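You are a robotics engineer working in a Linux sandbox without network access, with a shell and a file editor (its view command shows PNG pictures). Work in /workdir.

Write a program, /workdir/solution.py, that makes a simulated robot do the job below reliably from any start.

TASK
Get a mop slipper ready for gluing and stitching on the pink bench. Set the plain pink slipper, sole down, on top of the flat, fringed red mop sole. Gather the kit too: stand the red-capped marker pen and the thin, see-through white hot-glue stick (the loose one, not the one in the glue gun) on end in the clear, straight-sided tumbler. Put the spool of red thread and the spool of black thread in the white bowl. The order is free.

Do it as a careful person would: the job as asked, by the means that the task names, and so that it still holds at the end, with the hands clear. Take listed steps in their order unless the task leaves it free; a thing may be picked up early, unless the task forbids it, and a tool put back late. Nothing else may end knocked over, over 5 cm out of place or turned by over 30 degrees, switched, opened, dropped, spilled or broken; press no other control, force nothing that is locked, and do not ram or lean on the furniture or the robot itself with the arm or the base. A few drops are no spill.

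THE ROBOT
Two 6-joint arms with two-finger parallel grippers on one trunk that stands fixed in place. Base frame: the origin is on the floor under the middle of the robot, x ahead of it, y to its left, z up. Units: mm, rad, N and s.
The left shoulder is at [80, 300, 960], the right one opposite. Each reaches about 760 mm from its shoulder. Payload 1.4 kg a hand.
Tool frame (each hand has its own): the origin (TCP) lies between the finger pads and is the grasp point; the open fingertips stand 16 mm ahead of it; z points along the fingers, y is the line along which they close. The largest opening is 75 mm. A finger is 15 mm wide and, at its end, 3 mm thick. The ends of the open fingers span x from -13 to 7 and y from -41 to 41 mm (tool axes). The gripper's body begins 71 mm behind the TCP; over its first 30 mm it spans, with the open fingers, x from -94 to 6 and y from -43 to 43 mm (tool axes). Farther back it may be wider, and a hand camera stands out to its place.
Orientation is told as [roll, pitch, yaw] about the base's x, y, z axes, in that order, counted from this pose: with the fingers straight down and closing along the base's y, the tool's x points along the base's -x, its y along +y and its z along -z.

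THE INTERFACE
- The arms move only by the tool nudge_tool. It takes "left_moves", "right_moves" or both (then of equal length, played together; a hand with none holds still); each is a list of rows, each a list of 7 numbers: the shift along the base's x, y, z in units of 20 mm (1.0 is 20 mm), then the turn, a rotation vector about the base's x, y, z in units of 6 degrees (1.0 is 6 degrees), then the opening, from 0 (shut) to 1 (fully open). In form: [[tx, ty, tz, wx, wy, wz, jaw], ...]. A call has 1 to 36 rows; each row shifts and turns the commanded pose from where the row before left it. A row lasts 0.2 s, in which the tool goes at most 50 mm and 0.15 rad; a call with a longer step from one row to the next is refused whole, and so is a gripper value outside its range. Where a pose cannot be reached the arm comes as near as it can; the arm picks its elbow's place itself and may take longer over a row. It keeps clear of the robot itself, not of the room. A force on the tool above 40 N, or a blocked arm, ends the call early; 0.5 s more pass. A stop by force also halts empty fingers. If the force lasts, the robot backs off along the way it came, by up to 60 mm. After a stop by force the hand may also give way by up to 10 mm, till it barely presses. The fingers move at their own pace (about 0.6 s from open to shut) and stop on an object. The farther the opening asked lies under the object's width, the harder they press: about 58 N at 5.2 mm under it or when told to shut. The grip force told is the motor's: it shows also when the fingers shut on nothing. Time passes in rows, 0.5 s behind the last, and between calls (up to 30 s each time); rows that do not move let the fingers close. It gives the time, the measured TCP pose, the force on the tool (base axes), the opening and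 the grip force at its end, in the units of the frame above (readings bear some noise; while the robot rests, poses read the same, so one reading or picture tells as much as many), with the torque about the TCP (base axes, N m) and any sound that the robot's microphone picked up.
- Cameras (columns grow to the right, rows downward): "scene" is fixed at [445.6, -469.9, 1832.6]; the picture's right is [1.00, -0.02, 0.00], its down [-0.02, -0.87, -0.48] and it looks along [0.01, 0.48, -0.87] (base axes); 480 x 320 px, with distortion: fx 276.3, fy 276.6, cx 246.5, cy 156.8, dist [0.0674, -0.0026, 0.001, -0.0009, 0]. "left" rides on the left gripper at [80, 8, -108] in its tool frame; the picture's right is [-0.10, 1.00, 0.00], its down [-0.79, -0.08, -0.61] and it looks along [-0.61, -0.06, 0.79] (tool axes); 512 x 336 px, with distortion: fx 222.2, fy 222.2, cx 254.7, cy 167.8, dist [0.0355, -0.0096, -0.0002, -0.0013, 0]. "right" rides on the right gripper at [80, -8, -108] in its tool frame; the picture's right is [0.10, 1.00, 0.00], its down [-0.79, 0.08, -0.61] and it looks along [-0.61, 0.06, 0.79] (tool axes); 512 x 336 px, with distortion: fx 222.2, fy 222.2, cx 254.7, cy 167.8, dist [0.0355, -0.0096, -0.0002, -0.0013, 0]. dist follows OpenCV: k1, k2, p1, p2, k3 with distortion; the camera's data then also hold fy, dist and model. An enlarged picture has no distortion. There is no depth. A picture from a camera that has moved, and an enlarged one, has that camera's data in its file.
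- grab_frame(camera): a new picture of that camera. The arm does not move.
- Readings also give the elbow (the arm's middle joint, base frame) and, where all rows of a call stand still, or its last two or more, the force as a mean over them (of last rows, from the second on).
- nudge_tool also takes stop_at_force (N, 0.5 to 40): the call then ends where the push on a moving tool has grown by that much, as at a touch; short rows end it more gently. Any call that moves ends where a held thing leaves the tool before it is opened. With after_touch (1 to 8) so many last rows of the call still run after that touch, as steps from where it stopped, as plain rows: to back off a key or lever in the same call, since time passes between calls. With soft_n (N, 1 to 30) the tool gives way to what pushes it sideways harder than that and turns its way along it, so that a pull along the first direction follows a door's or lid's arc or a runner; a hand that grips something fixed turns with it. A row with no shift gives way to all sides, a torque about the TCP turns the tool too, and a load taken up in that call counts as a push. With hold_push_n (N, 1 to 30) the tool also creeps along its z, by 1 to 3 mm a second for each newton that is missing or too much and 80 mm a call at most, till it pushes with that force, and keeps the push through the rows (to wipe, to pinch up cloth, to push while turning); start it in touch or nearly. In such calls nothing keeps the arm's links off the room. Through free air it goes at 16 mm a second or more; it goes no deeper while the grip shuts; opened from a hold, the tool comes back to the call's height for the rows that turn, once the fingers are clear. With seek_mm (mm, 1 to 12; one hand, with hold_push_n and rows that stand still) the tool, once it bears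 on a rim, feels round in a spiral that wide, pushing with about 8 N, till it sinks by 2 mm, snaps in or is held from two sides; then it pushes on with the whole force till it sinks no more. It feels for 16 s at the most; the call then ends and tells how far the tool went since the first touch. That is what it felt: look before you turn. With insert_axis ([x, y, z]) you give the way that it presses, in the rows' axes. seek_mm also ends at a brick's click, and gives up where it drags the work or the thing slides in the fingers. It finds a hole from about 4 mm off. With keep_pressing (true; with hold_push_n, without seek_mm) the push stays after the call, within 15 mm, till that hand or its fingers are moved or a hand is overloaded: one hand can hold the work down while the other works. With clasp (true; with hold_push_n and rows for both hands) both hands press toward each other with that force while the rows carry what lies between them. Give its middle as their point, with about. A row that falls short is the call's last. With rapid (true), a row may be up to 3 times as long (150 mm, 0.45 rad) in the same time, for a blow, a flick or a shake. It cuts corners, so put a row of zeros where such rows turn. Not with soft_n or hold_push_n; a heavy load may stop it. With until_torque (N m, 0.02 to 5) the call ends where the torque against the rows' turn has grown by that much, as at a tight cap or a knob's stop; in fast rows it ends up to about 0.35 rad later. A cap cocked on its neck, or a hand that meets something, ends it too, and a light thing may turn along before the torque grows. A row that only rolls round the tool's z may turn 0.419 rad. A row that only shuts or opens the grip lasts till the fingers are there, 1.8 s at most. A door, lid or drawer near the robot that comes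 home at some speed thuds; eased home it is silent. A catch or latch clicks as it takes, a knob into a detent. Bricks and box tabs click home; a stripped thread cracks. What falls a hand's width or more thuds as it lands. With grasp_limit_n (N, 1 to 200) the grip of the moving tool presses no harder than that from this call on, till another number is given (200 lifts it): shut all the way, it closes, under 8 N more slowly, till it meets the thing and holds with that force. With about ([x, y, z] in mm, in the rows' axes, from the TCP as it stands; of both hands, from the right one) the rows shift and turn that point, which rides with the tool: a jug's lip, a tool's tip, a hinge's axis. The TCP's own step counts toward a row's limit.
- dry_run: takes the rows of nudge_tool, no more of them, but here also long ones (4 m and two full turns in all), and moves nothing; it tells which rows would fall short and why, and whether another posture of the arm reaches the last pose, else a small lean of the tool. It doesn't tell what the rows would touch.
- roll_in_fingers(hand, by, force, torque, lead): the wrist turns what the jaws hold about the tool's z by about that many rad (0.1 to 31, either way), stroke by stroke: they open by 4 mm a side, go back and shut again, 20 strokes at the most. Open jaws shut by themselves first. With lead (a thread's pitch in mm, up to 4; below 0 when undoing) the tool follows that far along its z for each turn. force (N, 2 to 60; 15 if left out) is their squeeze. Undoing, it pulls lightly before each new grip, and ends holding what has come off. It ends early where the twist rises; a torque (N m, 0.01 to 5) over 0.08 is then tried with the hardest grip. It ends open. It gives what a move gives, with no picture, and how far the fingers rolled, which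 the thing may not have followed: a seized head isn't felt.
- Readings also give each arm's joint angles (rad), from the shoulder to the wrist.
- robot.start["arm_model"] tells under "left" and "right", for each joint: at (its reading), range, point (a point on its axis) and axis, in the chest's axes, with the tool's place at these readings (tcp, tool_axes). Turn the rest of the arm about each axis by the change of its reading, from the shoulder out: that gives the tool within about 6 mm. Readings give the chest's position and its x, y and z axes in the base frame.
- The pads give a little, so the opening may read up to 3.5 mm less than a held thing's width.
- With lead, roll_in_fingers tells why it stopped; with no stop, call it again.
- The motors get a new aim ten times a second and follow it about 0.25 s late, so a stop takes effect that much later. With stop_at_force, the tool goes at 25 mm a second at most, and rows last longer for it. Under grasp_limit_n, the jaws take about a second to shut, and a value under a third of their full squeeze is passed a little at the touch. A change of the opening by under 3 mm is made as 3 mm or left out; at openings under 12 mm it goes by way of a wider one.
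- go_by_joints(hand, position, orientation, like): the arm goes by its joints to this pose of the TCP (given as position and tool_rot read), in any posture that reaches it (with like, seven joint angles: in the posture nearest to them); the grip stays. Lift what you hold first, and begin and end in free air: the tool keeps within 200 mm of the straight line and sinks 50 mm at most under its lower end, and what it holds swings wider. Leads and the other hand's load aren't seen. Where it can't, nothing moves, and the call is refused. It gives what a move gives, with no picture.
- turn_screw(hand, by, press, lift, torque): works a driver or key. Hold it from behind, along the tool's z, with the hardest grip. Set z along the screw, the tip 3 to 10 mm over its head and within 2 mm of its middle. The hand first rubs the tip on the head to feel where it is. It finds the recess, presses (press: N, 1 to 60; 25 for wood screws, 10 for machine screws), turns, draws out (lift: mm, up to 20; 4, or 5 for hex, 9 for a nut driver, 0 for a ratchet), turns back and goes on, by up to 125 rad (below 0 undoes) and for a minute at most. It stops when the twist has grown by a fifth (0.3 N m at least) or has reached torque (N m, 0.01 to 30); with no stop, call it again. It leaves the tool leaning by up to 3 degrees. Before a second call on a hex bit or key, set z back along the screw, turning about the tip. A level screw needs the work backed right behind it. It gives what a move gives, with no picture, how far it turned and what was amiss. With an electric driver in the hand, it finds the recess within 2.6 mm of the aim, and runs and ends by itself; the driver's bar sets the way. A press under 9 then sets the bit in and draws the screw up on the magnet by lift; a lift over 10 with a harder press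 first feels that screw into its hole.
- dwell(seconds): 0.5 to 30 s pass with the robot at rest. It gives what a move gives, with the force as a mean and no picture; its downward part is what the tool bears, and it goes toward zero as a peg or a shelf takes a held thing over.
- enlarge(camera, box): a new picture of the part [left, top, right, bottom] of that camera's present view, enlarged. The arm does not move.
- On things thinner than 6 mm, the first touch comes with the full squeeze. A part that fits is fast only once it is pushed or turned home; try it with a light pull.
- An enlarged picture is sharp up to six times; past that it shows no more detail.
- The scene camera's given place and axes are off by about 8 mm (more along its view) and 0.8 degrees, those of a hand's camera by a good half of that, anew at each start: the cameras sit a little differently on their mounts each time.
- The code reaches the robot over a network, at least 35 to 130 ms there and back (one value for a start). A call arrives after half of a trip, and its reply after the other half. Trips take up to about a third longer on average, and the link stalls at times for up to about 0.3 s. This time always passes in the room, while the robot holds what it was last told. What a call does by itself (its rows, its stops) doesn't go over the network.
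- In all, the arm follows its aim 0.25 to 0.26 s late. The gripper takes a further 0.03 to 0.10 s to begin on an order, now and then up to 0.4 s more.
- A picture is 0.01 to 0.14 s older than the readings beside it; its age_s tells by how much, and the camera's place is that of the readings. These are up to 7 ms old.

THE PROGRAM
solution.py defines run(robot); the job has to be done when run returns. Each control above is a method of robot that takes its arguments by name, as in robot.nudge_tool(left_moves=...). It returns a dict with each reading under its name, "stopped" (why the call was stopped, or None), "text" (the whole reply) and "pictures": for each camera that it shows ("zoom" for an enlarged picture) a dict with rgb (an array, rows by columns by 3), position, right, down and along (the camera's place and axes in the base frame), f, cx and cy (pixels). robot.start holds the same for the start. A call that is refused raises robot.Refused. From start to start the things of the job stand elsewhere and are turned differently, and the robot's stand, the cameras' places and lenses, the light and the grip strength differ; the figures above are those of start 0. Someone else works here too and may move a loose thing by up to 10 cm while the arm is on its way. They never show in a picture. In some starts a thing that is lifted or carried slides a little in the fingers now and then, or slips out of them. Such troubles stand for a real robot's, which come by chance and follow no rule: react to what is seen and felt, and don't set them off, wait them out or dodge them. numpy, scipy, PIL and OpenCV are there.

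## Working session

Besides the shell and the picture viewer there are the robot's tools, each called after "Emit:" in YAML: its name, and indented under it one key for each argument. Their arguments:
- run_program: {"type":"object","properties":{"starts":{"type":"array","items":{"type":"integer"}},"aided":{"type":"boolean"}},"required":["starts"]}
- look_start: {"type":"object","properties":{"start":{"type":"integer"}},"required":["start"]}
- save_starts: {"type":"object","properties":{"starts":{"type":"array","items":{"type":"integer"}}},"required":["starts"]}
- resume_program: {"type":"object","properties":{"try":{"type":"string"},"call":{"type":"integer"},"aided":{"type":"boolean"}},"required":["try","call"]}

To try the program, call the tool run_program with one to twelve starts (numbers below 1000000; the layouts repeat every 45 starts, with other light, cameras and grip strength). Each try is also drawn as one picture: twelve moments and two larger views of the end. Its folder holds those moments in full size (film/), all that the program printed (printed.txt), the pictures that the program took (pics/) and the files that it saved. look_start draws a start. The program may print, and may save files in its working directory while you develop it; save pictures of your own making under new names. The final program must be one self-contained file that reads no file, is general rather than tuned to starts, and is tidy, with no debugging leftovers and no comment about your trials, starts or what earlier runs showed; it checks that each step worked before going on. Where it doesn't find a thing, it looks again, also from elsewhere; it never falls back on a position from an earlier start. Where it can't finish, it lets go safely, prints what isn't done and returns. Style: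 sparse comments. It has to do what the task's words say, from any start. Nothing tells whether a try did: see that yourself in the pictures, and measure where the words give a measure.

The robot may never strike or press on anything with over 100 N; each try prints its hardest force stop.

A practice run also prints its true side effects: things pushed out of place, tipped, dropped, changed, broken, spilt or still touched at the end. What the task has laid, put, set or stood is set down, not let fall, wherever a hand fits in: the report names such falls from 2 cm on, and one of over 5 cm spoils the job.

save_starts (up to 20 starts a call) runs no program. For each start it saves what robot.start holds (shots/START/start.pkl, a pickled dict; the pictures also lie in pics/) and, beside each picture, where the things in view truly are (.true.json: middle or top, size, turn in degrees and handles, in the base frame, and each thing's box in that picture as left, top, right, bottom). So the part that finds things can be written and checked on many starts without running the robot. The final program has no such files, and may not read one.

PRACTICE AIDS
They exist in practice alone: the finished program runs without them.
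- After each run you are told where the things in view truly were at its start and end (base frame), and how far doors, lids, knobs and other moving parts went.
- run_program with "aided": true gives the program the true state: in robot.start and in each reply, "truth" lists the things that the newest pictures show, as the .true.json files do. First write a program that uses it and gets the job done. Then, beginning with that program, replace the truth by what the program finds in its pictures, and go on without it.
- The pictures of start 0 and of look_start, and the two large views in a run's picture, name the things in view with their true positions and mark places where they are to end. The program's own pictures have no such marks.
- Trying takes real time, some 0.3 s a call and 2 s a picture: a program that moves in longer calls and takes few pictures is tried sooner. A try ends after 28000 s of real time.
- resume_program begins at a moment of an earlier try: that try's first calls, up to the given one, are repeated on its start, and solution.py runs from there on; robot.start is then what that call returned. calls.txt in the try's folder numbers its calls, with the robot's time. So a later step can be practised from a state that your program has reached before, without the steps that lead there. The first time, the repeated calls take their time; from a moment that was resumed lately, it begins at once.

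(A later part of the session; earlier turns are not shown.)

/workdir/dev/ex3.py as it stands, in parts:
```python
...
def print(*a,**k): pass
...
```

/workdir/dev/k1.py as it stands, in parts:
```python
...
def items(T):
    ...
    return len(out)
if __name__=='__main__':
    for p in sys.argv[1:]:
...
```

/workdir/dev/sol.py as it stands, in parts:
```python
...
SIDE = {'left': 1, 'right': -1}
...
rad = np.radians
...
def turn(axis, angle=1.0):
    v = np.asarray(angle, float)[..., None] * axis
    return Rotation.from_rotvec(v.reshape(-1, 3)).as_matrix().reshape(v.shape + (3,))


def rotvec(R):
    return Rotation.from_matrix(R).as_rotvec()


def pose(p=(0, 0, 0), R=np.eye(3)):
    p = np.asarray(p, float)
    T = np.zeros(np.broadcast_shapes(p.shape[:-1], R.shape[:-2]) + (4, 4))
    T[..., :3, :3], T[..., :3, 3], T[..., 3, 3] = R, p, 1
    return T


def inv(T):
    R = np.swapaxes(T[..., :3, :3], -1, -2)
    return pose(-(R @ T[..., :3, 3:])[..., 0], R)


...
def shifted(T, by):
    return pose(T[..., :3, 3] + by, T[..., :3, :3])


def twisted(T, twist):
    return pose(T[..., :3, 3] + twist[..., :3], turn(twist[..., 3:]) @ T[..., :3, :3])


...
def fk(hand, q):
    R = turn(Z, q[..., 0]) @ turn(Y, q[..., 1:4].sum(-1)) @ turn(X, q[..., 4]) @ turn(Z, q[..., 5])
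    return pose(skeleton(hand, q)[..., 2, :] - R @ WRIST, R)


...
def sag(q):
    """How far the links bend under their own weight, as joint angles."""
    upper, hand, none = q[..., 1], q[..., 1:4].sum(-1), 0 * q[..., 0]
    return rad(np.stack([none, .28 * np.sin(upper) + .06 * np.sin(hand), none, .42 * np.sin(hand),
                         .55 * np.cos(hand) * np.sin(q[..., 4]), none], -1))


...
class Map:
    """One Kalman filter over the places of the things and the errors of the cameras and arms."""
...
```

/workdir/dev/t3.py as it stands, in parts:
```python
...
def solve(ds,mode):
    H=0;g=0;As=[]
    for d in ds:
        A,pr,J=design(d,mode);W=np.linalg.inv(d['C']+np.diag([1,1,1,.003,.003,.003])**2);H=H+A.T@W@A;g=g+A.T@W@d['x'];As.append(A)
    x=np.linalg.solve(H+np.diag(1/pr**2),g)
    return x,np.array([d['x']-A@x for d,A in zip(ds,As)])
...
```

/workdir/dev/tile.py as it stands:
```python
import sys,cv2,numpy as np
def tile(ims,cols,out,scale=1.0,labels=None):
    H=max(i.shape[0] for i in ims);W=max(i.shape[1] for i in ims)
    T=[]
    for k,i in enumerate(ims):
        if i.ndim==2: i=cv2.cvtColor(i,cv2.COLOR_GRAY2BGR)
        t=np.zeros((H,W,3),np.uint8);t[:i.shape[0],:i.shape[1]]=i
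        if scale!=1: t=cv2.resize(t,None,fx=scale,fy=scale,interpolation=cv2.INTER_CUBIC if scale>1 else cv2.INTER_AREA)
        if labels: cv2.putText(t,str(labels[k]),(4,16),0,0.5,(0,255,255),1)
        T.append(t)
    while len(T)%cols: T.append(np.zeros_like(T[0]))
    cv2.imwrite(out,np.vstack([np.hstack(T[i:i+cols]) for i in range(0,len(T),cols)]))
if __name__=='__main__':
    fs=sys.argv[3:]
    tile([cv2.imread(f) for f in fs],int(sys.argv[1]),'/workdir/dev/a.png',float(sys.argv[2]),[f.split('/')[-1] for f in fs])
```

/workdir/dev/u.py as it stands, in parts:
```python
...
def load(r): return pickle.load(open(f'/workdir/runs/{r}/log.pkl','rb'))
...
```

```bash
cd /workdir/dev; cat > k2.py <<'E'
from u import *
import glob
from scipy.optimize import least_squares
D={}
for f in sorted(glob.glob('cal/*.pkl')):
    d=pickle.load(open(f,'rb'))
    for h in SIDE:
        v=[x for x in d['views'] if x['hand']==h and x['sup']>.72]
        if len(v)>3: D[f[4:-4],h]=(v,d['mount'][h],d['home'][h])
JIT=np.diag(np.r_[1.2,1.2,1.2,rad([.3]*3)]**2)
def whiten(x):
    C=np.linalg.inv(x['H']+np.diag(1/np.r_[200,200,200,2,2,2]**2))+JIT
    return np.linalg.cholesky(np.linalg.inv(C)).T
def eye(h,q,e,mount,home,sagf=sag):
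    at=fk(h,np.array([home,home+e[:6]]))[:,:3,3]
    T=shifted(fk(h,q+e[:6]-sagf(home)+sagf(q)),e[6:9]+at[0]-at[1])
    return T@twisted(mount,e[9:15])
def tw(A,B): return np.c_[B[:,:3,3]-A[:,:3,3],rotvec(B[:,:3,:3]@np.swapaxes(A[:,:3,:3],1,2))]
if __name__=='__main__':
  for (run,h),(v,mount,home) in D.items():
    q=np.array([x['q'] for x in v]);T=np.array([x['true'] for x in v]);Wh=np.array([whiten(x) for x in v])
    def res(e): return np.r_[np.einsum('nij,nj->ni',Wh,tw(eye(h,q,e*Map.ARM_SPREAD,mount,home),T)).ravel(),e]
    s=least_squares(res,np.zeros(15),loss='soft_l1',f_scale=2);e=s.x*Map.ARM_SPREAD
    r=np.sqrt((s.fun[:-15].reshape(-1,6)**2).sum(1))
    print(run,h[0],len(v),np.degrees(e[:6]).round(1),e[6:12].round(1),np.degrees(e[12:]).round(1),'med %.1f max %.1f'%(np.median(r),r.max()),'| roll %.0f..%.0f'%tuple(np.degrees([q[:,5].min(),q[:,5].max()])))
    if run in sys.argv[1:]:
        E=tw(eye(h,q,e,mount,home),T)
        for x,a,b in zip(v,r,E): print('   ',x['i'],np.degrees(x['q']).round(0),'%.1f'%a,b[:3].round(1),np.degrees(b[3:]).round(1),'%.2f'%x['sup'],x['names'])
E
python3 k2.py 017_start18 017_start34 | cut -c1-220
```

```text
015_start13 l 9 [ 0.3  0.   0.  -2.5  2.3 -2.2] [-0.  -0.1  0.1  3.2 -0.7 -0.5] [ 0.4  0.  -0.1] med 1.0 max 1.6 | roll -27..31
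015_start13 r 14 [ 0.3  0.  -0.   3.7  1.3  1.6] [-0.2  0.5 -0.2 -1.2 -7.1 -0.1] [ 0.2 -0.1  0.2] med 2.0 max 10.0 | roll -32..104
015_start14 l 7 [0.1 0.1 0.  2.5 1.1 1.6] [ 0.   0.1  0.1  2.5 -1.  -1.5] [-0.1 -0.1  0.1] med 1.4 max 1.6 | roll -27..32
015_start14 r 13 [-0.3  0.1  0.3 -0.1 -0.7 -0.8] [ 0.6  0.2  0.1 -3.8  3.9  3.8] [-0.  -0.3 -0. ] med 1.7 max 3.3 | roll -36..27
015_start15 l 5 [-0.3  0.2  0.  -0.9 -1.4  0.8] [ 0.4 -0.1 -0.  -4.2  1.3  3.1] [-0.2  0.  -0. ] med 1.2 max 1.9 | roll -27..32
015_start15 r 14 [-0.5  0.  -0.  -1.  -0.6 -1.7] [-0.   0.1 -0.1 -2.6 -2.5  1. ] [-0.2 -0.2  0. ] med 1.3 max 2.3 | roll -64..70
015_start17 l 7 [ 0.3  0.2 -0.  -4.8  1.2  2.2] [-0.  -0.2  0.1 -1.4 -2.4 -5.2] [-0.1  0.2  0.1] med 1.8 max 4.2 | roll -27..31
015_start17 r 17 [-1.1  0.8 -0.3  5.1  1.3 -0.7] [-6.4 -0.5  0.8  1.6 -1.2  0.1] [-0.6  0.2 -0.1] med 3.4 max 6.4 | roll -96..83
015_start19 l 7 [-0.   0.1 -0.  -2.3  0.2  2.1] [ 0.1 -0.2 -0.   0.7 -5.3 -1.4] [ 0.1 -0.4  0.1] med 1.0 max 1.3 | roll -27..32
015_start19 r 11 [ 0.1 -0.   0.1 -1.1  1.  -0.4] [ 0.3  0.2 -0.  -1.4  0.7 -3.1] [-0.2 -0.3  0. ] med 1.0 max 3.7 | roll -32..45
015_start20 l 6 [-0.1  0.1  0.   2.7 -2.2 -1.5] [ 0.1 -0.3 -0.  -1.  -8.5  1.2] [ 0.1 -0.1  0. ] med 1.1 max 2.7 | roll -27..32
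015_start20 r 10 [-0.1  0.3  0.2 -4.   0.  -0.8] [ 1.3 -0.2 -0.4 -2.5  0.9  0.9] [-0.3 -0.2 -0.1] med 1.8 max 2.8 | roll -39..38
015_start21 l 7 [ 0.1  0.1  0.  -0.3 -0.1 -0.9] [ 0.2 -0.1  0.1 -7.9 -2.6  1.4] [ 0.1  0.1 -0. ] med 0.9 max 1.2 | roll -27..32
015_start21 r 9 [-0.8  0.3  0.   1.6 -3.1  0. ] [-0.2  0.2 -0.1  1.9 -2.3 -1.7] [-0.4 -0.3  0.1] med 1.4 max 2.8 | roll -32..85
015_start22 l 4 [-0.4  0.1 -0.   0.4 -1.4  4.9] [-0.   0.   0.   1.3 -0.6 -3.4] [-0.2  0.   0.1] med 1.0 max 1.3 | roll -27..32
015_start22 r 12 [-0.2  0.3 -0.3  4.3  0.8 -3.2] [-1.5 -0.3 -1.4 -2.3  1.   2.6] [ 0.8 -0.6 -0.1] med 3.1 max 5.2 | roll -91..46
015_start23 l 7 [-0.2  0.2 -0.1  2.4  0.1 -2.8] [-0.3 -0.2  0.1  5.  -2.5 -7.1] [ 0.1 -0.1 -0.1] med 0.9 max 1.7 | roll -27..31
015_start23 r 11 [-0.6  0.1 -0.  -1.4 -2.2  0.8] [ 0.6  0.2  0.1  1.2 -2.8  0.6] [-0.1 -0.1  0.1] med 1.4 max 1.9 | roll -110..27
015_start24 l 5 [ 0.   0.1  0.  -0.2  0.1  0.8] [ 0.1  0.   0.1  1.1  1.  -6.7] [-0.2 -0.2  0. ] med 0.8 max 1.4 | roll -27..32
015_start24 r 18 [-0.2 -0.1 -0.1  2.5 -0.8  2.2] [-0.4  0.2 -0.3 -0.9  0.3  1.3] [-0.1 -0.3  0.1] med 1.5 max 3.4 | roll -34..39
015_start39 l 10 [ 0.2 -0.   0.  -0.9  0.3  0.5] [ 0.2 -0.4  0.1  0.8 -0.2  4.5] [ 0.3  0.2 -0.1] med 0.9 max 1.5 | roll -27..57
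015_start39 r 10 [-0.6  0.1 -0.   3.4 -1.4  2.4] [ 0.4 -0.4  0.2 -0.5 -1.8  6. ] [-0.4 -0.5  0. ] med 1.8 max 5.5 | roll -51..27
015_start7 l 7 [-0.6  0.6 -0.   4.5  0.9  0.7] [-0.  -0.1 -0.2  1.7 -0.4  0. ] [-0.3 -0.   0. ] med 2.2 max 7.8 | roll -27..32
015_start7 r 14 [-0.1 -0.   0.1 -1.4 -0.6 -1.2] [ 0.   0.1 -0.4 -2.8 -3.5  0.6] [-0.4 -0.1  0. ] med 1.2 max 2.7 | roll -109..60
016_start16 l 12 [-0.2  0.   0.  -1.8  0.3 -1. ] [ 0.3 -0.5 -0.  -3.2  1.2  1.1] [ 0.2 -0.6 -0.2] med 0.9 max 1.5 | roll -55..113
016_start16 r 18 [ 0.1 -0.1  0.   1.   1.3 -0.2] [ 0.1  0.1 -0.2 -3.7  0.  -1.7] [-0.4 -0.2  0. ] med 1.5 max 6.2 | roll -32..56
016_start18 l 11 [-0.   0.4  0.   3.4 -2.7  3. ] [-0.6  0.5 -1.1 -7.  -2.   0.1] [-0.4 -0.1  0.2] med 1.5 max 3.9 | roll -29..51
016_start18 r 12 [ 0.1  0.3 -0.   1.1  0.   1.4] [ 0.2  0.2 -0.1 -0.4 -2.8 -3.2] [-0.5  0.7  0.1] med 1.5 max 2.2 | roll -103..103
016_start39 l 13 [-0.1 -0.   0.  -0.8  0.2  0.2] [ 0.2  0.   0.1  0.9 -0.4  5. ] [0.3 0.1 0. ] med 0.7 max 1.6 | roll -71..32
016_start39 r 10 [-0.4  0.3  0.   2.9 -1.3  2.3] [-0.2  0.7 -0.1 -1.1 -3.9  5.6] [-0.5 -0.3  0.3] med 1.6 max 7.5 | roll -50..103
016_start41 l 7 [-0.2  0.2  0.1  3.6 -0.6  2.8] [ 0.1 -0.  -0.1 -0.5  1.7  1.9] [-0.2 -0.2  0. ] med 1.0 max 1.8 | roll -27..31
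016_start41 r 14 [-0.1 -0.   0.1  1.5 -0.2  3.6] [ 0.9  0.3  0.3 -0.8  0.3  1.4] [-0.6  0.4  0.1] med 1.6 max 2.8 | roll -76..71
016_start9 l 8 [-0.2  0.1 -0.   0.2 -1.1  1.1] [-0.1  0.1  0.1 -2.3 -1.6 -5.8] [-0.2 -0.2  0.1] med 1.3 max 1.8 | roll -27..31
016_start9 r 9 [ 0.  -0.   0.   0.8 -0.   1.3] [ 0.4 -0.3  0.5  3.5 -4.4 -7.6] [-0.1  0.   0.1] med 0.8 max 1.7 | roll -31..97
017_start16 l 6 [-0.   0.  -0.  -1.9  0.4 -1. ] [-0.  -0.2 -0.1 -3.2  0.7  1.4] [ 0.1 -0.4 -0.1] med 0.6 max 1.5 | roll -75..31
017_start16 r 8 [ 0.  -0.   0.   1.   0.9 -0.4] [-0.1  0.3 -0.2 -3.9  1.  -1.7] [-0.1 -0.2  0. ] med 1.3 max 1.6 | roll -44..27
017_start18 l 22 [ 0.5  0.7 -0.   3.3 -2.2  3.2] [ -1.    0.8 -10.7 -11.3  -2.2 -10.8] [-0.7 -0.3  0.2] med 2.1 max 3.0 | roll -87..32
    15 [-8. 12. 73. 80.  0. -1.] 2.6 [-3.9  1.5 -5.1] [ 0.2 -0.5 -0.3] 0.92 ['bowl', 'glue stick', 'marker', 'slipper', 'mop sole']
    17 [-14.  20.  67.  66.   2. -27.] 3.0 [-0.4 -2.2 -2.6] [ 0.1 -0.1 -0.6] 0.91 ['bowl', 'spool', 'glue stick', 'slipper', 'mop sole']
    19 [ 4. 19. 68. 65. -2. 32.] 1.8 [-1.7 -0.6 -4.1] [ 0.1 -0.7  0.2] 0.87 ['bowl', 'glue stick', 'slipper', 'mop sole']
    30 [ -9.  41.  55.  41.  -3. -11.] 2.1 [ 1.6 -0.7  0.6] [-0.6  0.2 -0.2] 0.94 ['spool', 'bowl', 'slipper', 'mop sole']
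    33 [-12.  58.  27.  43.  -5. -11.] 2.4 [-2.5  0.2 -1.2] [0.  0.2 1. ] 0.91 ['spool', 'slipper', 'mop sole']
    40 [-12.  59.  34.  36.  -6. -11.] 1.6 [ 0.4  0.4 -1.8] [-0.4 -0.1  0.5] 0.89 ['spool', 'slipper', 'mop sole']
    53 [ 10.  50.  48.  33.  -5. -10.] 2.1 [ 0.4  4.3 -2.8] [-3.9 -1.7  0.5] 0.78 ['mop sole']
    60 [ 10.  51.  51.  26.  -5. -11.] 2.9 [ 2.1  1.9 -3.3] [-3.9 -1.9  0.6] 0.90 ['mop sole']
    159 [-15.  79.  14.  15.  18. -86.] 1.9 [-10.4  -3.3  16.1] [-1.3  2.5  2.7] 0.84 ['spool']
    168 [-15.  84.  12.  16.  19. -87.] 2.2 [-15.1  -0.3  12.9] [-0.9  3.4  2.2] 0.90 ['spool']
    179 [-15.  78.  16.  14.  18. -86.] 1.9 [-10.7  -3.4  16.5] [-1.5  2.4  2.6] 0.83 ['spool']
    183 [-15.  84.  10.  17.  18. -86.] 2.5 [-7.6 -1.7 13.5] [-0.7  3.8  2.1] 0.89 ['spool']
    194 [-15.  78.  16.  15.  19. -87.] 2.1 [-10.7  -3.1  16.5] [-1.4  2.2  2.7] 0.84 ['spool']
    199 [-15.  83.  13.  15.  18. -87.] 2.3 [-6.9  0.  13.8] [-1.3  3.9  2. ] 0.91 ['spool']
    210 [-15.  77.  17.  14.  18. -87.] 2.1 [-10.   -3.7  17.2] [-1.3  2.3  2.6] 0.84 ['spool']
    217 [-15.  82.  14.  15.  18. -86.] 1.8 [-6.3 -2.  13.4] [-1.1  3.5  1.7] 0.93 ['spool']
    228 [-15.  77.  17.  14.  18. -86.] 2.0 [-10.6  -3.6  16.9] [-1.6  2.3  2.7] 0.81 ['spool']
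    232 [-15.  83.  13.  15.  18. -86.] 2.2 [-7.9 -1.2 13.9] [-1.2  3.7  2.3] 0.89 ['spool']
    243 [-15.  78.  17.  14.  18. -86.] 2.1 [-11.   -3.8  17.2] [-1.6  2.4  2.5] 0.81 ['spool']
    247 [-15.  83.  11.  16.  18. -86.] 2.1 [-8.2 -1.9 13.1] [-1.2  3.7  2.1] 0.93 ['spool']
    258 [-15.  76.  19.  13.  18. -86.] 2.3 [-10.3  -3.8  17.2] [-1.5  2.2  2.4] 0.80 ['spool']
    262 [-15.  83.  13.  14.  18. -86.] 1.8 [-6.6 -1.3 13.4] [-1.3  3.7  2.1] 0.90 ['spool']
017_start18 r 9 [ 0.   0.2 -0.   1.1  0.   1.5] [ 0.3  0.1 -0.2  0.3 -3.  -3. ] [-0.6  0.5  0.1] med 1.6 max 2.9 | roll -103..103
    22 [ 8. 12. 73. 81. -0. -0.] 1.5 [1.2 0.5 2.4] [ 0.1  0.6 -0.2] 0.89 ['bowl', 'glue stick', 'marker', 'slipper', 'mop sole']
    24 [14. 21. 66. 66. -2. 27.] 1.5 [0.7 1.4 1.6] [ 0.   0.4 -0.2] 0.81 ['spool', 'bowl', 'spool', 'glue stick', 'marker', 'slipper']
    26 [ -4.  19.  69.  65.   2. -32.] 1.9 [-0.3 -1.1  4.6] [-0.1  0.4 -0.1] 0.90 ['bowl', 'glue stick', 'marker', 'mop sole']
    73 [ 18.  55.  43.  41. -15. -19.] 0.8 [-0.6  0.3  0.2] [-1.1 -0.9  0.1] 0.80 ['spool', 'spool']
    84 [32. 59. 27. 48.  0. -1.] 2.9 [-0.1 -1.6 -3. ] [ 0.8 -0.1 -0. ] 0.74 ['spool', 'bowl', 'mop sole']
    98 [  31.   52.   36.   90.    0. -103.] 2.3 [-0.4  2.8  1.2] [-0.1 -0.1  0.3] 0.95 ['bowl', 'glue stick']
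    102 [  31.   53.   47.   78.    0. -103.] 0.7 [-0.3 -0.3  0.5] [-0.1 -0.4  0.2] 0.95 ['bowl', 'glue stick']
    130 [ -8.  37.  61.  81.   0. 103.] 1.6 [-3.  -1.9 -2.8] [ 0.3 -1.   0.5] 0.93 ['marker']
    134 [ -8.  40.  68.  70.   0. 102.] 1.6 [-2.5 -1.4 -1.7] [ 0.4 -1.2  0.7] 0.88 ['marker']
017_start25 l 8 [-0.6  0.2  0.   0.4 -2.7 -2.3] [  0.1   0.1   0.1   2.    4.  -10.7] [-0.1 -0.  -0.1] med 1.4 max 1.5 | roll -27..31
017_start25 r 13 [ 0.9  1.1 -0.2  3.5 -0.1  4. ] [-2.9  1.1 -0.1 -2.2  1.1 -0.7] [0.2 0.5 0.2] med 3.9 max 6.6 | roll -32..69
017_start26 l 6 [-0.3  0.1  0.   1.3 -0.7 -0.2] [-0.  -0.2 -0.   0.9 -3.7 -0.8] [0.1 0.  0. ] med 0.8 max 1.5 | roll -27..32
017_start26 r 13 [-1.1  0.2  0.1 -2.5 -2.  -4.2] [ 0.1  0.1 -0.2  7.  -0.2 -3.7] [-0.  -0.3 -0.1] med 1.7 max 2.6 | roll -66..27
017_start27 l 7 [ 0.   0.1  0.  -0.7  0.2  1.1] [ 0.2 -0.   0.2 -1.1 -0.3 -2.4] [-0.  0.  0.] med 1.1 max 1.5 | roll -27..32
017_start27 r 10 [-0.   0.   0.1 -2.5  1.6  2.4] [ 0.2  0.   0.3 -1.4  0.9  0.6] [-0.3 -0.4  0.1] med 1.7 max 5.1 | roll -60..27
017_start28 l 5 [-0.3  0.1 -0.  -2.9  0.2  0.6] [ 0.2 -0.   0.3  2.3  2.5 -7.7] [ 0.1 -0.1 -0. ] med 1.9 max 2.4 | roll -27..32
017_start29 l 6 [ 0.   0.5 -0.1  4.6 -1.2 -1.9] [-0.3 -0.7 -0.2 -1.8  3.7 -4. ] [-0.5 -0.5 -0.2] med 2.4 max 4.1 | roll -87..32
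017_start29 r 15 [-0.4  0.   0.  -0.5 -1.2 -6.1] [ 0.5  0.6  0.2 -1.1  2.3 -4.4] [ 0.  -0.4 -0. ] med 1.4 max 3.1 | roll -98..42
017_start30 l 8 [-0.2  0.1  0.   0.3 -0.9  2.6] [-0.   0.   0.1  1.3 -3.7 -5.1] [-0.1 -0.2  0.1] med 0.9 max 1.4 | roll -27..32
017_start30 r 13 [-0.1 -0.1  0.1  0.5 -0.6 -2.9] [ 0.5 -0.   0.3 -5.7 -0.2 -2.5] [-0.1 -0.4 -0.1] med 1.2 max 3.1 | roll -43..38
017_start31 l 8 [ 0.1  0.1  0.1 -1.2 -0.5  5.2] [ 0.5  0.2  0.1 -4.   0.4  1.3] [-0.2 -0.1  0.1] med 1.1 max 2.4 | roll -27..32
017_start31 r 10 [-0.2 -0.1  0.   1.1  0.7  3.2] [-0.1  0.1  0.2 -1.5 -0.1 -1.4] [ 0.1 -0.2  0.1] med 1.4 max 3.4 | roll -83..27
017_start32 l 8 [ 0.1  0.2 -0.  -4.9  0.4  3.6] [ 0.1 -0.  -0.1  8.5  3.3 -5. ] [-0.1 -0.2  0. ] med 1.6 max 3.1 | roll -30..32
017_start32 r 13 [ 0.6 -0.   0.1 -1.2  3.1  2.3] [ 0.8 -0.   0.2  3.6  1.6 -3.6] [-0.2 -0.3  0. ] med 1.2 max 2.6 | roll -105..27
017_start33 l 4 [ 0.2  0.1  0.  -1.5  2.2 -0.4] [ 0.3 -0.2  0.  -2.9 -0.8 -1.3] [ 0.1 -0.3 -0. ] med 1.0 max 1.2 | roll -27..32
017_start33 r 13 [-0.5  0.2  0.2 -2.9 -1.7  0.9] [ 0.4 -0.1 -0.3 -1.9 -3.8  1.7] [ 0.2 -0.6  0.1] med 1.8 max 5.2 | roll -37..27
017_start34 l 8 [-0.3  0.2 -0.   1.5 -1.   2.6] [-0.1 -0.1 -0.2  1.6  0.8 -7. ] [-0.1 -0.3  0. ] med 1.1 max 1.3 | roll -63..32
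    15 [-9. 12. 73. 81. -0. -1.] 1.3 [2.  0.4 1.7] [ 0.1  0.2 -0.1] 0.95 ['bowl', 'glue stick', 'slipper', 'mop sole']
    17 [-14.  20.  67.  66.   2. -27.] 0.7 [ 0.2  0.4 -0. ] [ 0.1 -0.  -0.2] 0.94 ['spool', 'bowl', 'spool', 'slipper', 'mop sole']
    19 [ 4. 19. 69. 65. -2. 32.] 1.2 [-0.1 -2.4 -0.1] [-0.1 -0.1  0.1] 0.95 ['bowl', 'slipper', 'mop sole']
    30 [-14.  56.  23.  69.  -3. -11.] 0.5 [-0.9  0.1  0.3] [ 0.  -0.1  0.1] 0.88 ['spool', 'bowl', 'spool', 'slipper']
    37 [-13.  59.  24.  67.  -3. -11.] 1.2 [ 0.6 -2.1 -2.6] [-0.4  0.   0.2] 0.91 ['spool', 'bowl', 'spool', 'slipper']
    47 [ 10.  44.  47.  76. -24. -63.] 1.1 [ 2.4  9.2 -2.7] [-0.8 -1.   1.7] 0.99 ['mop sole']
    55 [ 10.  44.  52.  69. -24. -63.] 1.1 [ 3.4  9.5 -2.6] [-0.6 -1.4  2. ] 0.90 ['mop sole']
    320 [-31.  66.  19.  37.   1.  -3.] 1.0 [-0.3 -0.1 -1.1] [ 0.2 -0.3 -0. ] 0.81 ['spool', 'spool']
017_start34 r 17 [-0.2  0.7 -0.2  5.3  2.2 -1.7] [ -1.4  -3.5 -11.1   3.   -4.3 -18. ] [ 0.8  0.  -0.3] med 1.7 max 7.8 | roll -111..86
    22 [ 8. 12. 73. 80. -0. -0.] 4.9 [ 2.3  0.3 -4.2] [ 0.8 -1.1  0.8] 0.96 ['bowl', 'glue stick', 'marker', 'slipper', 'mop sole']
    24 [14. 21. 66. 66. -1. 27.] 7.8 [ 6.6  0.7 -1.3] [ 0.6 -1.2  1.1] 0.90 ['spool', 'bowl', 'spool', 'glue stick', 'tumbler', 'marker', 'slipper']
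    26 [ -4.  19.  69.  65.   2. -32.] 6.7 [ 7.1 -1.3 -4.2] [ 1.  -0.6  1.3] 0.97 ['spool', 'bowl', 'glue stick', 'tumbler', 'marker']
    110 [ 17.  64.  26.  49. -25. -24.] 2.1 [-3.8  8.2 -2.6] [-0.2 -0.4 -2.5] 0.84 ['spool', 'spool']
    126 [ 18.  59.  26.  51. -24. -24.] 1.4 [-0.9 -0.3  0.9] [-0.2 -0.  -0.3] 0.81 ['spool', 'bowl', 'spool', 'mop sole']
    131 [ 17.  62.  28.  47. -25. -24.] 1.3 [-3.1  7.4 -3. ] [-0.  -0.7 -2.3] 0.86 ['spool', 'spool']
    139 [ -1.  48.  43.  84. -10.  86.] 2.5 [-11.4  -5.9   0.5] [ 0.9 -2.2  0.4] 1.00 ['glue stick', 'marker']
    143 [ -1.  51.  52.  72. -10.  86.] 3.2 [-10.   -6.    1.3] [ 2.2 -2.4  0.6] 0.99 ['glue stick']
    165 [ 17.  60.  23.  51. -25. -24.] 1.7 [-0.9 -1.6  0.8] [-0.2  0.1 -0.2] 0.77 ['spool', 'bowl', 'spool', 'mop sole']
    200 [ 17.  60.  23.  51. -25. -24.] 1.6 [-0.4 -1.6  1.1] [-0.2  0.2 -0.1] 0.80 ['spool', 'bowl', 'spool', 'mop sole']
    205 [ 17.  62.  28.  47. -25. -24.] 1.1 [-2.5  8.8 -3.1] [-0.2 -0.7 -2.4] 0.84 ['spool', 'spool']
    213 [ 18.  59.  24.  51. -25. -24.] 1.4 [-0.7 -0.9  0.8] [-0.2  0.1 -0.2] 0.77 ['spool', 'bowl', 'spool', 'mop sole']
    223 [ 18.  63.  26.  48. -25. -24.] 1.3 [-2.5  7.5 -2.8] [-0.1 -0.5 -2.1] 0.80 ['spool', 'spool']
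    232 [  14.   18.   95.   54.   16. -111.] 2.6 [-7.3  0.5 -3.1] [-0.4 -2.2  0.1] 0.89 ['marker']
    236 [  14.   23.  101.   42.   16. -110.] 2.1 [-15.6  -8.4  -0.2] [ 3.  -5.9  1.1] 0.91 ['marker']
    283 [ 17.  59.  24.  51. -25. -24.] 1.4 [-0.9 -0.3  0.8] [-0.2 -0.  -0.3] 0.77 ['spool', 'bowl', 'spool', 'mop sole']
    292 [ 17.  62.  27.  48. -25. -24.] 1.7 [-2.7  7.8 -2.7] [-0.2 -0.5 -2.4] 0.83 ['spool', 'spool']
```

```bash
cd /workdir/dev; cat > k3.py <<'E'
from k2 import *
def mA(h,q,e,home):
    at=fk(h,np.array([home,home+e[:6]]))[:,:3,3]
    return shifted(fk(h,q+e[:6]-sag(home)+sag(q)),e[6:9]+at[0]-at[1])
def mB(h,q,e,home):
    o=e[:6]*[1,1,1,0,0,0]; s=sag(q)-sag(home)
    return pose(fk(h,q+o+s)[:,:3,3]+e[6:9],fk(h,q+e[:6]+s)[:,:3,:3])
def mC(h,q,e,home):
    o=e[:6]*[1,1,1,0,0,0]; s=sag(q)-sag(home)
    return shifted(fk(h,q+o+s),e[6:9])@pose(R=turn(e[3:6]))
def mD(h,q,e,home):
    o=e[:6]*[1,1,1,0,0,0]; s=sag(q)-sag(home)
    return twisted(fk(h,q+o+s),np.r_[e[6:9],e[3:6]])
def mE(h,q,e,home):
    o=e[:6]*[0,0,0,1,1,1]
    for _ in range(3):
        T=fk(h,home+o); J=np.array([(fk(h,home+o+1e-5*x)[:3,3]-T[:3,3])/1e-5 for x in np.eye(6)[:3]]).T
        o[:3]+=np.linalg.solve(J,fk(h,home)[:3,3]-T[:3,3])
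    return shifted(fk(h,q+o+e[:6]*[1,1,1,0,0,0]+sag(q)-sag(home)),e[6:9])
def mG(h,q,e,home):
    # tool-frame shift cancelling at home
    A,B=fk(h,np.array([home,home+e[:6]]))
    return shifted(fk(h,q+e[:6]-sag(home)+sag(q))@pose((inv(B)@A)[:3,3]),e[6:9])
def fitall(m,spread=Map.ARM_SPREAD,keys=None,verbose=False):
    tot={};
    for key,(v,mount,home) in D.items():
        if keys and key not in keys: continue
        h=key[1]
        q=np.array([x['q'] for x in v]);T=np.array([x['true'] for x in v]);Wh=np.array([x.setdefault('W',whiten(x)) for x in v])
        def res(e):
            e2=e*spread
            return np.r_[np.einsum('nij,nj->ni',Wh,tw(m(h,q,e2,home)@twisted(mount,e2[9:15]),T)).ravel(),e]
        s=least_squares(res,np.zeros(len(spread)),loss='soft_l1',f_scale=2)
        tot[key]=(2*s.cost,s.x*spread,s.fun[:-len(spread)].reshape(-1,6))
    return tot
if __name__=='__main__':
    R={n:fitall(m) for n,m in dict(A=mA,B=mB,C=mC,D=mD,E=mE,G=mG).items()}
    for n in R: print(n,sum(x[0] for x in R[n].values()))
    for key in D:
        if max(R[n][key][0] for n in 'ABG')>60: print(key,len(D[key][0]),[round(R[n][key][0]) for n in R])
E
python3 k3.py
```

```text
A 2538.7127603082595
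B 3182.0096460963
C 4260.7631715044
D 3927.9437474917036
E 3019.880287483881
G 3124.6191098104164
('015_start13', 'right') 14 [126, 168, 197, 171, 171, 182]
('015_start17', 'left') 7 [41, 72, 107, 90, 91, 59]
('015_start17', 'right') 17 [218, 311, 402, 332, 234, 259]
('015_start20', 'right') 10 [46, 78, 123, 92, 87, 69]
('015_start22', 'right') 12 [124, 163, 178, 193, 136, 164]
('015_start24', 'right') 18 [52, 91, 105, 108, 87, 73]
('015_start39', 'right') 10 [63, 122, 143, 149, 92, 113]
('015_start7', 'left') 7 [73, 95, 122, 108, 56, 87]
('016_start16', 'right') 18 [65, 78, 91, 83, 78, 76]
('016_start18', 'left') 11 [53, 79, 111, 114, 75, 81]
('016_start39', 'right') 10 [75, 117, 136, 136, 75, 107]
('016_start41', 'right') 14 [45, 59, 61, 82, 64, 66]
('017_start18', 'left') 22 [168, 160, 222, 203, 126, 120]
('017_start25', 'right') 13 [191, 202, 244, 239, 186, 224]
('017_start26', 'right') 13 [54, 72, 90, 89, 78, 72]
('017_start27', 'right') 10 [50, 48, 78, 81, 69, 71]
('017_start29', 'left') 6 [52, 63, 88, 71, 37, 52]
('017_start32', 'right') 13 [34, 62, 158, 103, 36, 38]
('017_start33', 'right') 13 [63, 90, 117, 101, 107, 85]
('017_start34', 'right') 17 [220, 168, 255, 206, 200, 228]
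```

```bash
cd /workdir/dev; cat > k4.py <<'E'
from k3 import *
bad=[('015_start13','right'),('015_start17','right'),('015_start22','right'),('015_start7','left'),('016_start39','right'),('015_start39','right'),('017_start18','left'),('017_start25','right'),('017_start29','left'),('017_start34','right'),('017_start33','right'),('015_start20','right')]
def m0(h,q,e,home): return shifted(fk(h,q+e[:6]-sag(home)+sag(q)),e[6:9])
S=np.r_[rad([3,3,3,4,4,4]),20,20,20,5,5,5,rad([.4]*3)]
for name,m,s in (('free',m0,S),('joints only',m0,S*np.r_[[1]*6,[.04]*3,[1]*6]),('shift only',m0,S*np.r_[.15,.08,.08,[1]*12])):
    R=fitall(m,s,bad);print(name)
    for k,(c,e,r) in R.items():
        home=D[k][2];at=m(k[1],home,e,home)[:3,3]-fk(k[1],home)[:3,3]
        print(' ',k[0],k[1][0],len(r),'%.0f'%c,np.degrees(e[:6]).round(1),e[6:9].round(0),e[9:12].round(0),np.degrees(e[12:15]).round(1),'home',at.round(0))
E
python3 k4.py
```

```text
free
  015_start13 r 14 120 [ 0.3 -0.  -1.   4.6  1.4  1.8] [ 15.   3. -12.] [-2. -9. -4.] [ 0.1 -0.1  0.1] home [ 1.  2. -4.]
  015_start17 r 17 156 [-1.   1.8 -1.8  5.7  1.3 -0.8] [10.  8.  4.] [ 2. -1.  4.] [-0.6  0.1  0. ] home [-7. -2.  6.]
  015_start20 r 10 33 [-0.   0.4  0.7 -4.6  0.1 -0.8] [-12.  -1.   5.] [-2.  2. -2.] [-0.3 -0.2 -0. ] home [ 3. -1. -2.]
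  015_start22 r 12 88 [-0.8  1.1 -4.1  7.   0.7 -3.7] [ 11.   5. -21.] [-6.  5. -1.] [ 0.6 -0.3 -0.1] home [ 2. -4. -7.]
  015_start39 r 10 54 [-0.7  0.6 -1.4  4.4 -1.6  2.3] [14. -3. -4.] [ 0. -1.  7.] [-0.3 -0.4  0. ] home [ 3. -1.  2.]
  015_start7 l 7 38 [-2.   3.4 -4.5  6.3  0.3 -0.8] [ 7. 19. -6.] [-4. -3. -2.] [-0.1 -0.1  0. ] home [ 1.  6. -4.]
  016_start39 r 10 60 [-1.2  1.6 -2.   3.6 -1.7  1.8] [ 6.  3. -5.] [-3. -5.  2.] [-0.4 -0.2  0.1] home [-0.  3. -4.]
  017_start18 l 22 97 [-0.1  1.4 -0.9  3.5 -2.6  2.6] [ 7. -3. -9.] [-14.  -6.  -7.] [-0.7 -0.4  0.1] home [ -4.   6. -10.]
  017_start25 r 13 150 [ 0.9  2.1 -2.   4.6 -0.3  4.3] [ 9. -7.  1.] [-3. -0. -1.] [0.3 0.4 0. ] home [-2.  2.  0.]
  017_start29 l 6 24 [ 0.5  2.7 -2.2  4.2 -1.3 -1.6] [ 3. -7.  3.] [-8.  4. -2.] [-0.3 -0.3 -0.1] home [-7. -1. -1.]
  017_start33 r 13 54 [-0.7  0.5  0.9 -4.1 -1.9  0.7] [-11.  -1.   7.] [-2. -4. -1.] [ 0.3 -0.5  0.1] home [ 1.  1. -2.]
  017_start34 r 17 128 [-0.2  1.7 -1.4  5.   2.2 -1.9] [ 15.   4. -14.] [ -0.  -4. -19.] [0.6 0.4 0. ] home [ -0.  -6. -13.]
joints only
  015_start13 r 14 165 [ 0.1  1.5 -1.8  3.1  0.9  1.6] [ 4.  1. -0.] [-3. -8.  2.] [0.4 0.6 0.1] home [-1. -0.  0.]
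  015_start17 r 17 200 [-0.3  2.7 -4.3  7.   1.4 -0.2] [5. 1. 0.] [ 1. -2.  5.] [-0.6  0.5  0. ] home [-5. -5.  6.]
  015_start20 r 10 56 [ 0.3 -0.7  1.4 -3.7  0.3 -0.5] [-2. -0.  0.] [-0.  2. -5.] [-0.4 -0.5 -0. ] home [ 7.  0. -3.]
  015_start22 r 12 125 [-0.5  2.8 -4.   4.8  0.6 -3.4] [ 1.  1. -0.] [-6.  4.  7.] [ 0.8  0.2 -0.1] home [-0. -6.  2.]
  015_start39 r 10 86 [-1.3  1.9 -2.4  3.5 -2.1  1.8] [ 3.  1. -0.] [-3. -4.  6.] [-0.1 -0.   0.1] home [-1.  0.  1.]
  015_start7 l 7 51 [-0.5  3.6 -3.9  5.4  0.7  0.7] [0. 0. 0.] [-6.  4. -1.] [-0.1  0.  -0. ] home [-6. -4. -2.]
  016_start39 r 10 72 [-1.4  2.1 -2.6  3.4 -2.2  1.7] [1. 1. 0.] [-4. -4.  6.] [-0.1  0.   0.1] home [-2.  1.  0.]
  017_start18 l 22 100 [-0.3  2.3 -1.3  3.2 -2.6  2.5] [ 0. -0. -0.] [-16.  -8.  -0.] [-0.7 -0.5  0.1] home [-9.  8. -5.]
  017_start25 r 13 180 [ 0.2  3.2 -4.   4.9 -0.5  3.6] [ 3. -1.  0.] [-2. -0. -2.] [0.2 0.8 0. ] home [-0.  4.  0.]
  017_start29 l 6 26 [ 0.1  3.  -3.4  5.2 -1.3 -2. ] [ 0. -0.  0.] [-11.   2.  -1.] [-0.4 -0.3 -0. ] home [-7.  3. -1.]
  017_start33 r 13 81 [-0.5 -0.2  0.7 -2.8 -1.7  0.9] [-3. -0.  0.] [ 3. -5. -3.] [ 0.1 -0.7  0.1] home [ 6.  2. -3.]
  017_start34 r 17 179 [-0.7  3.9 -3.1  3.9  1.5 -2. ] [ 4.  1. -0.] [ -3.  -4. -14.] [0.8 1.1 0. ] home [-1. -9. -8.]
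shift only
  015_start13 r 14 122 [ 0.2 -0.  -0.1  3.8  1.4  1.7] [16.  3. -6.] [-2. -8. -3.] [ 0.1 -0.1  0.1] home [ 0.  2. -3.]
  015_start17 r 17 173 [-0.8  0.6 -0.1  5.3  1.3 -0.6] [13.  7.  5.] [ 1. -1.  7.] [-0.6  0.   0. ] home [-10.  -2.   7.]
  015_start20 r 10 35 [ 0.1  0.1  0.1 -3.8  0.1 -0.7] [-11.  -1.   1.] [-3.  2. -3.] [-0.3 -0.2 -0. ] home [ 4. -2. -3.]
  015_start22 r 12 102 [-0.4  0.1 -0.2  4.   0.9 -3.4] [ 15.   6. -13.] [-5.  2. -4.] [ 0.6 -0.4 -0.1] home [-1. -2. -9.]
  015_start39 r 10 58 [-0.4  0.1 -0.1  3.6 -1.4  2.6] [16. -5. -0.] [ 1. -1.  8.] [-0.4 -0.5  0. ] home [ 2. -1.  2.]
  015_start7 l 7 70 [-0.6  0.5 -0.   4.5  0.9  0.7] [20.  3. -6.] [ 1.  2. -4.] [-0.3 -0.  -0. ] home [ 0. -2. -4.]
  016_start39 r 10 70 [-0.5  0.3 -0.   2.9 -1.3  2.4] [13. -1. -4.] [-1. -5.  3.] [-0.5 -0.3  0.1] home [ 0.  2. -3.]
  017_start18 l 22 102 [ 0.   0.2  0.   3.5 -2.5  2.8] [ 14.  -6. -17.] [-12.  -4. -13.] [-0.7 -0.2  0.1] home [ -0.   3. -15.]
  017_start25 r 13 171 [ 0.8  0.9 -0.   3.8 -0.3  4.1] [12. -6.  1.] [-3.  1. -0.] [0.3 0.3 0. ] home [-5.  2. -0.]
  017_start29 l 6 39 [ 0.3  0.3 -0.   4.6 -1.2 -1.7] [ 17. -11.  -6.] [-4.  9. -6.] [-0.4 -0.4 -0.1] home [-2. -7. -4.]
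  017_start33 r 13 59 [-0.5  0.2  0.1 -2.9 -1.7  0.9] [-10.  -2.   1.] [-2. -4. -1.] [ 0.2 -0.5  0.1] home [ 2.  0. -3.]
  017_start34 r 17 139 [ 0.2  0.5  0.   4.7  2.5 -1.5] [ 20.   2. -18.] [  1.  -5. -22.] [0.5 0.3 0. ] home [ -0.  -5. -16.]
```

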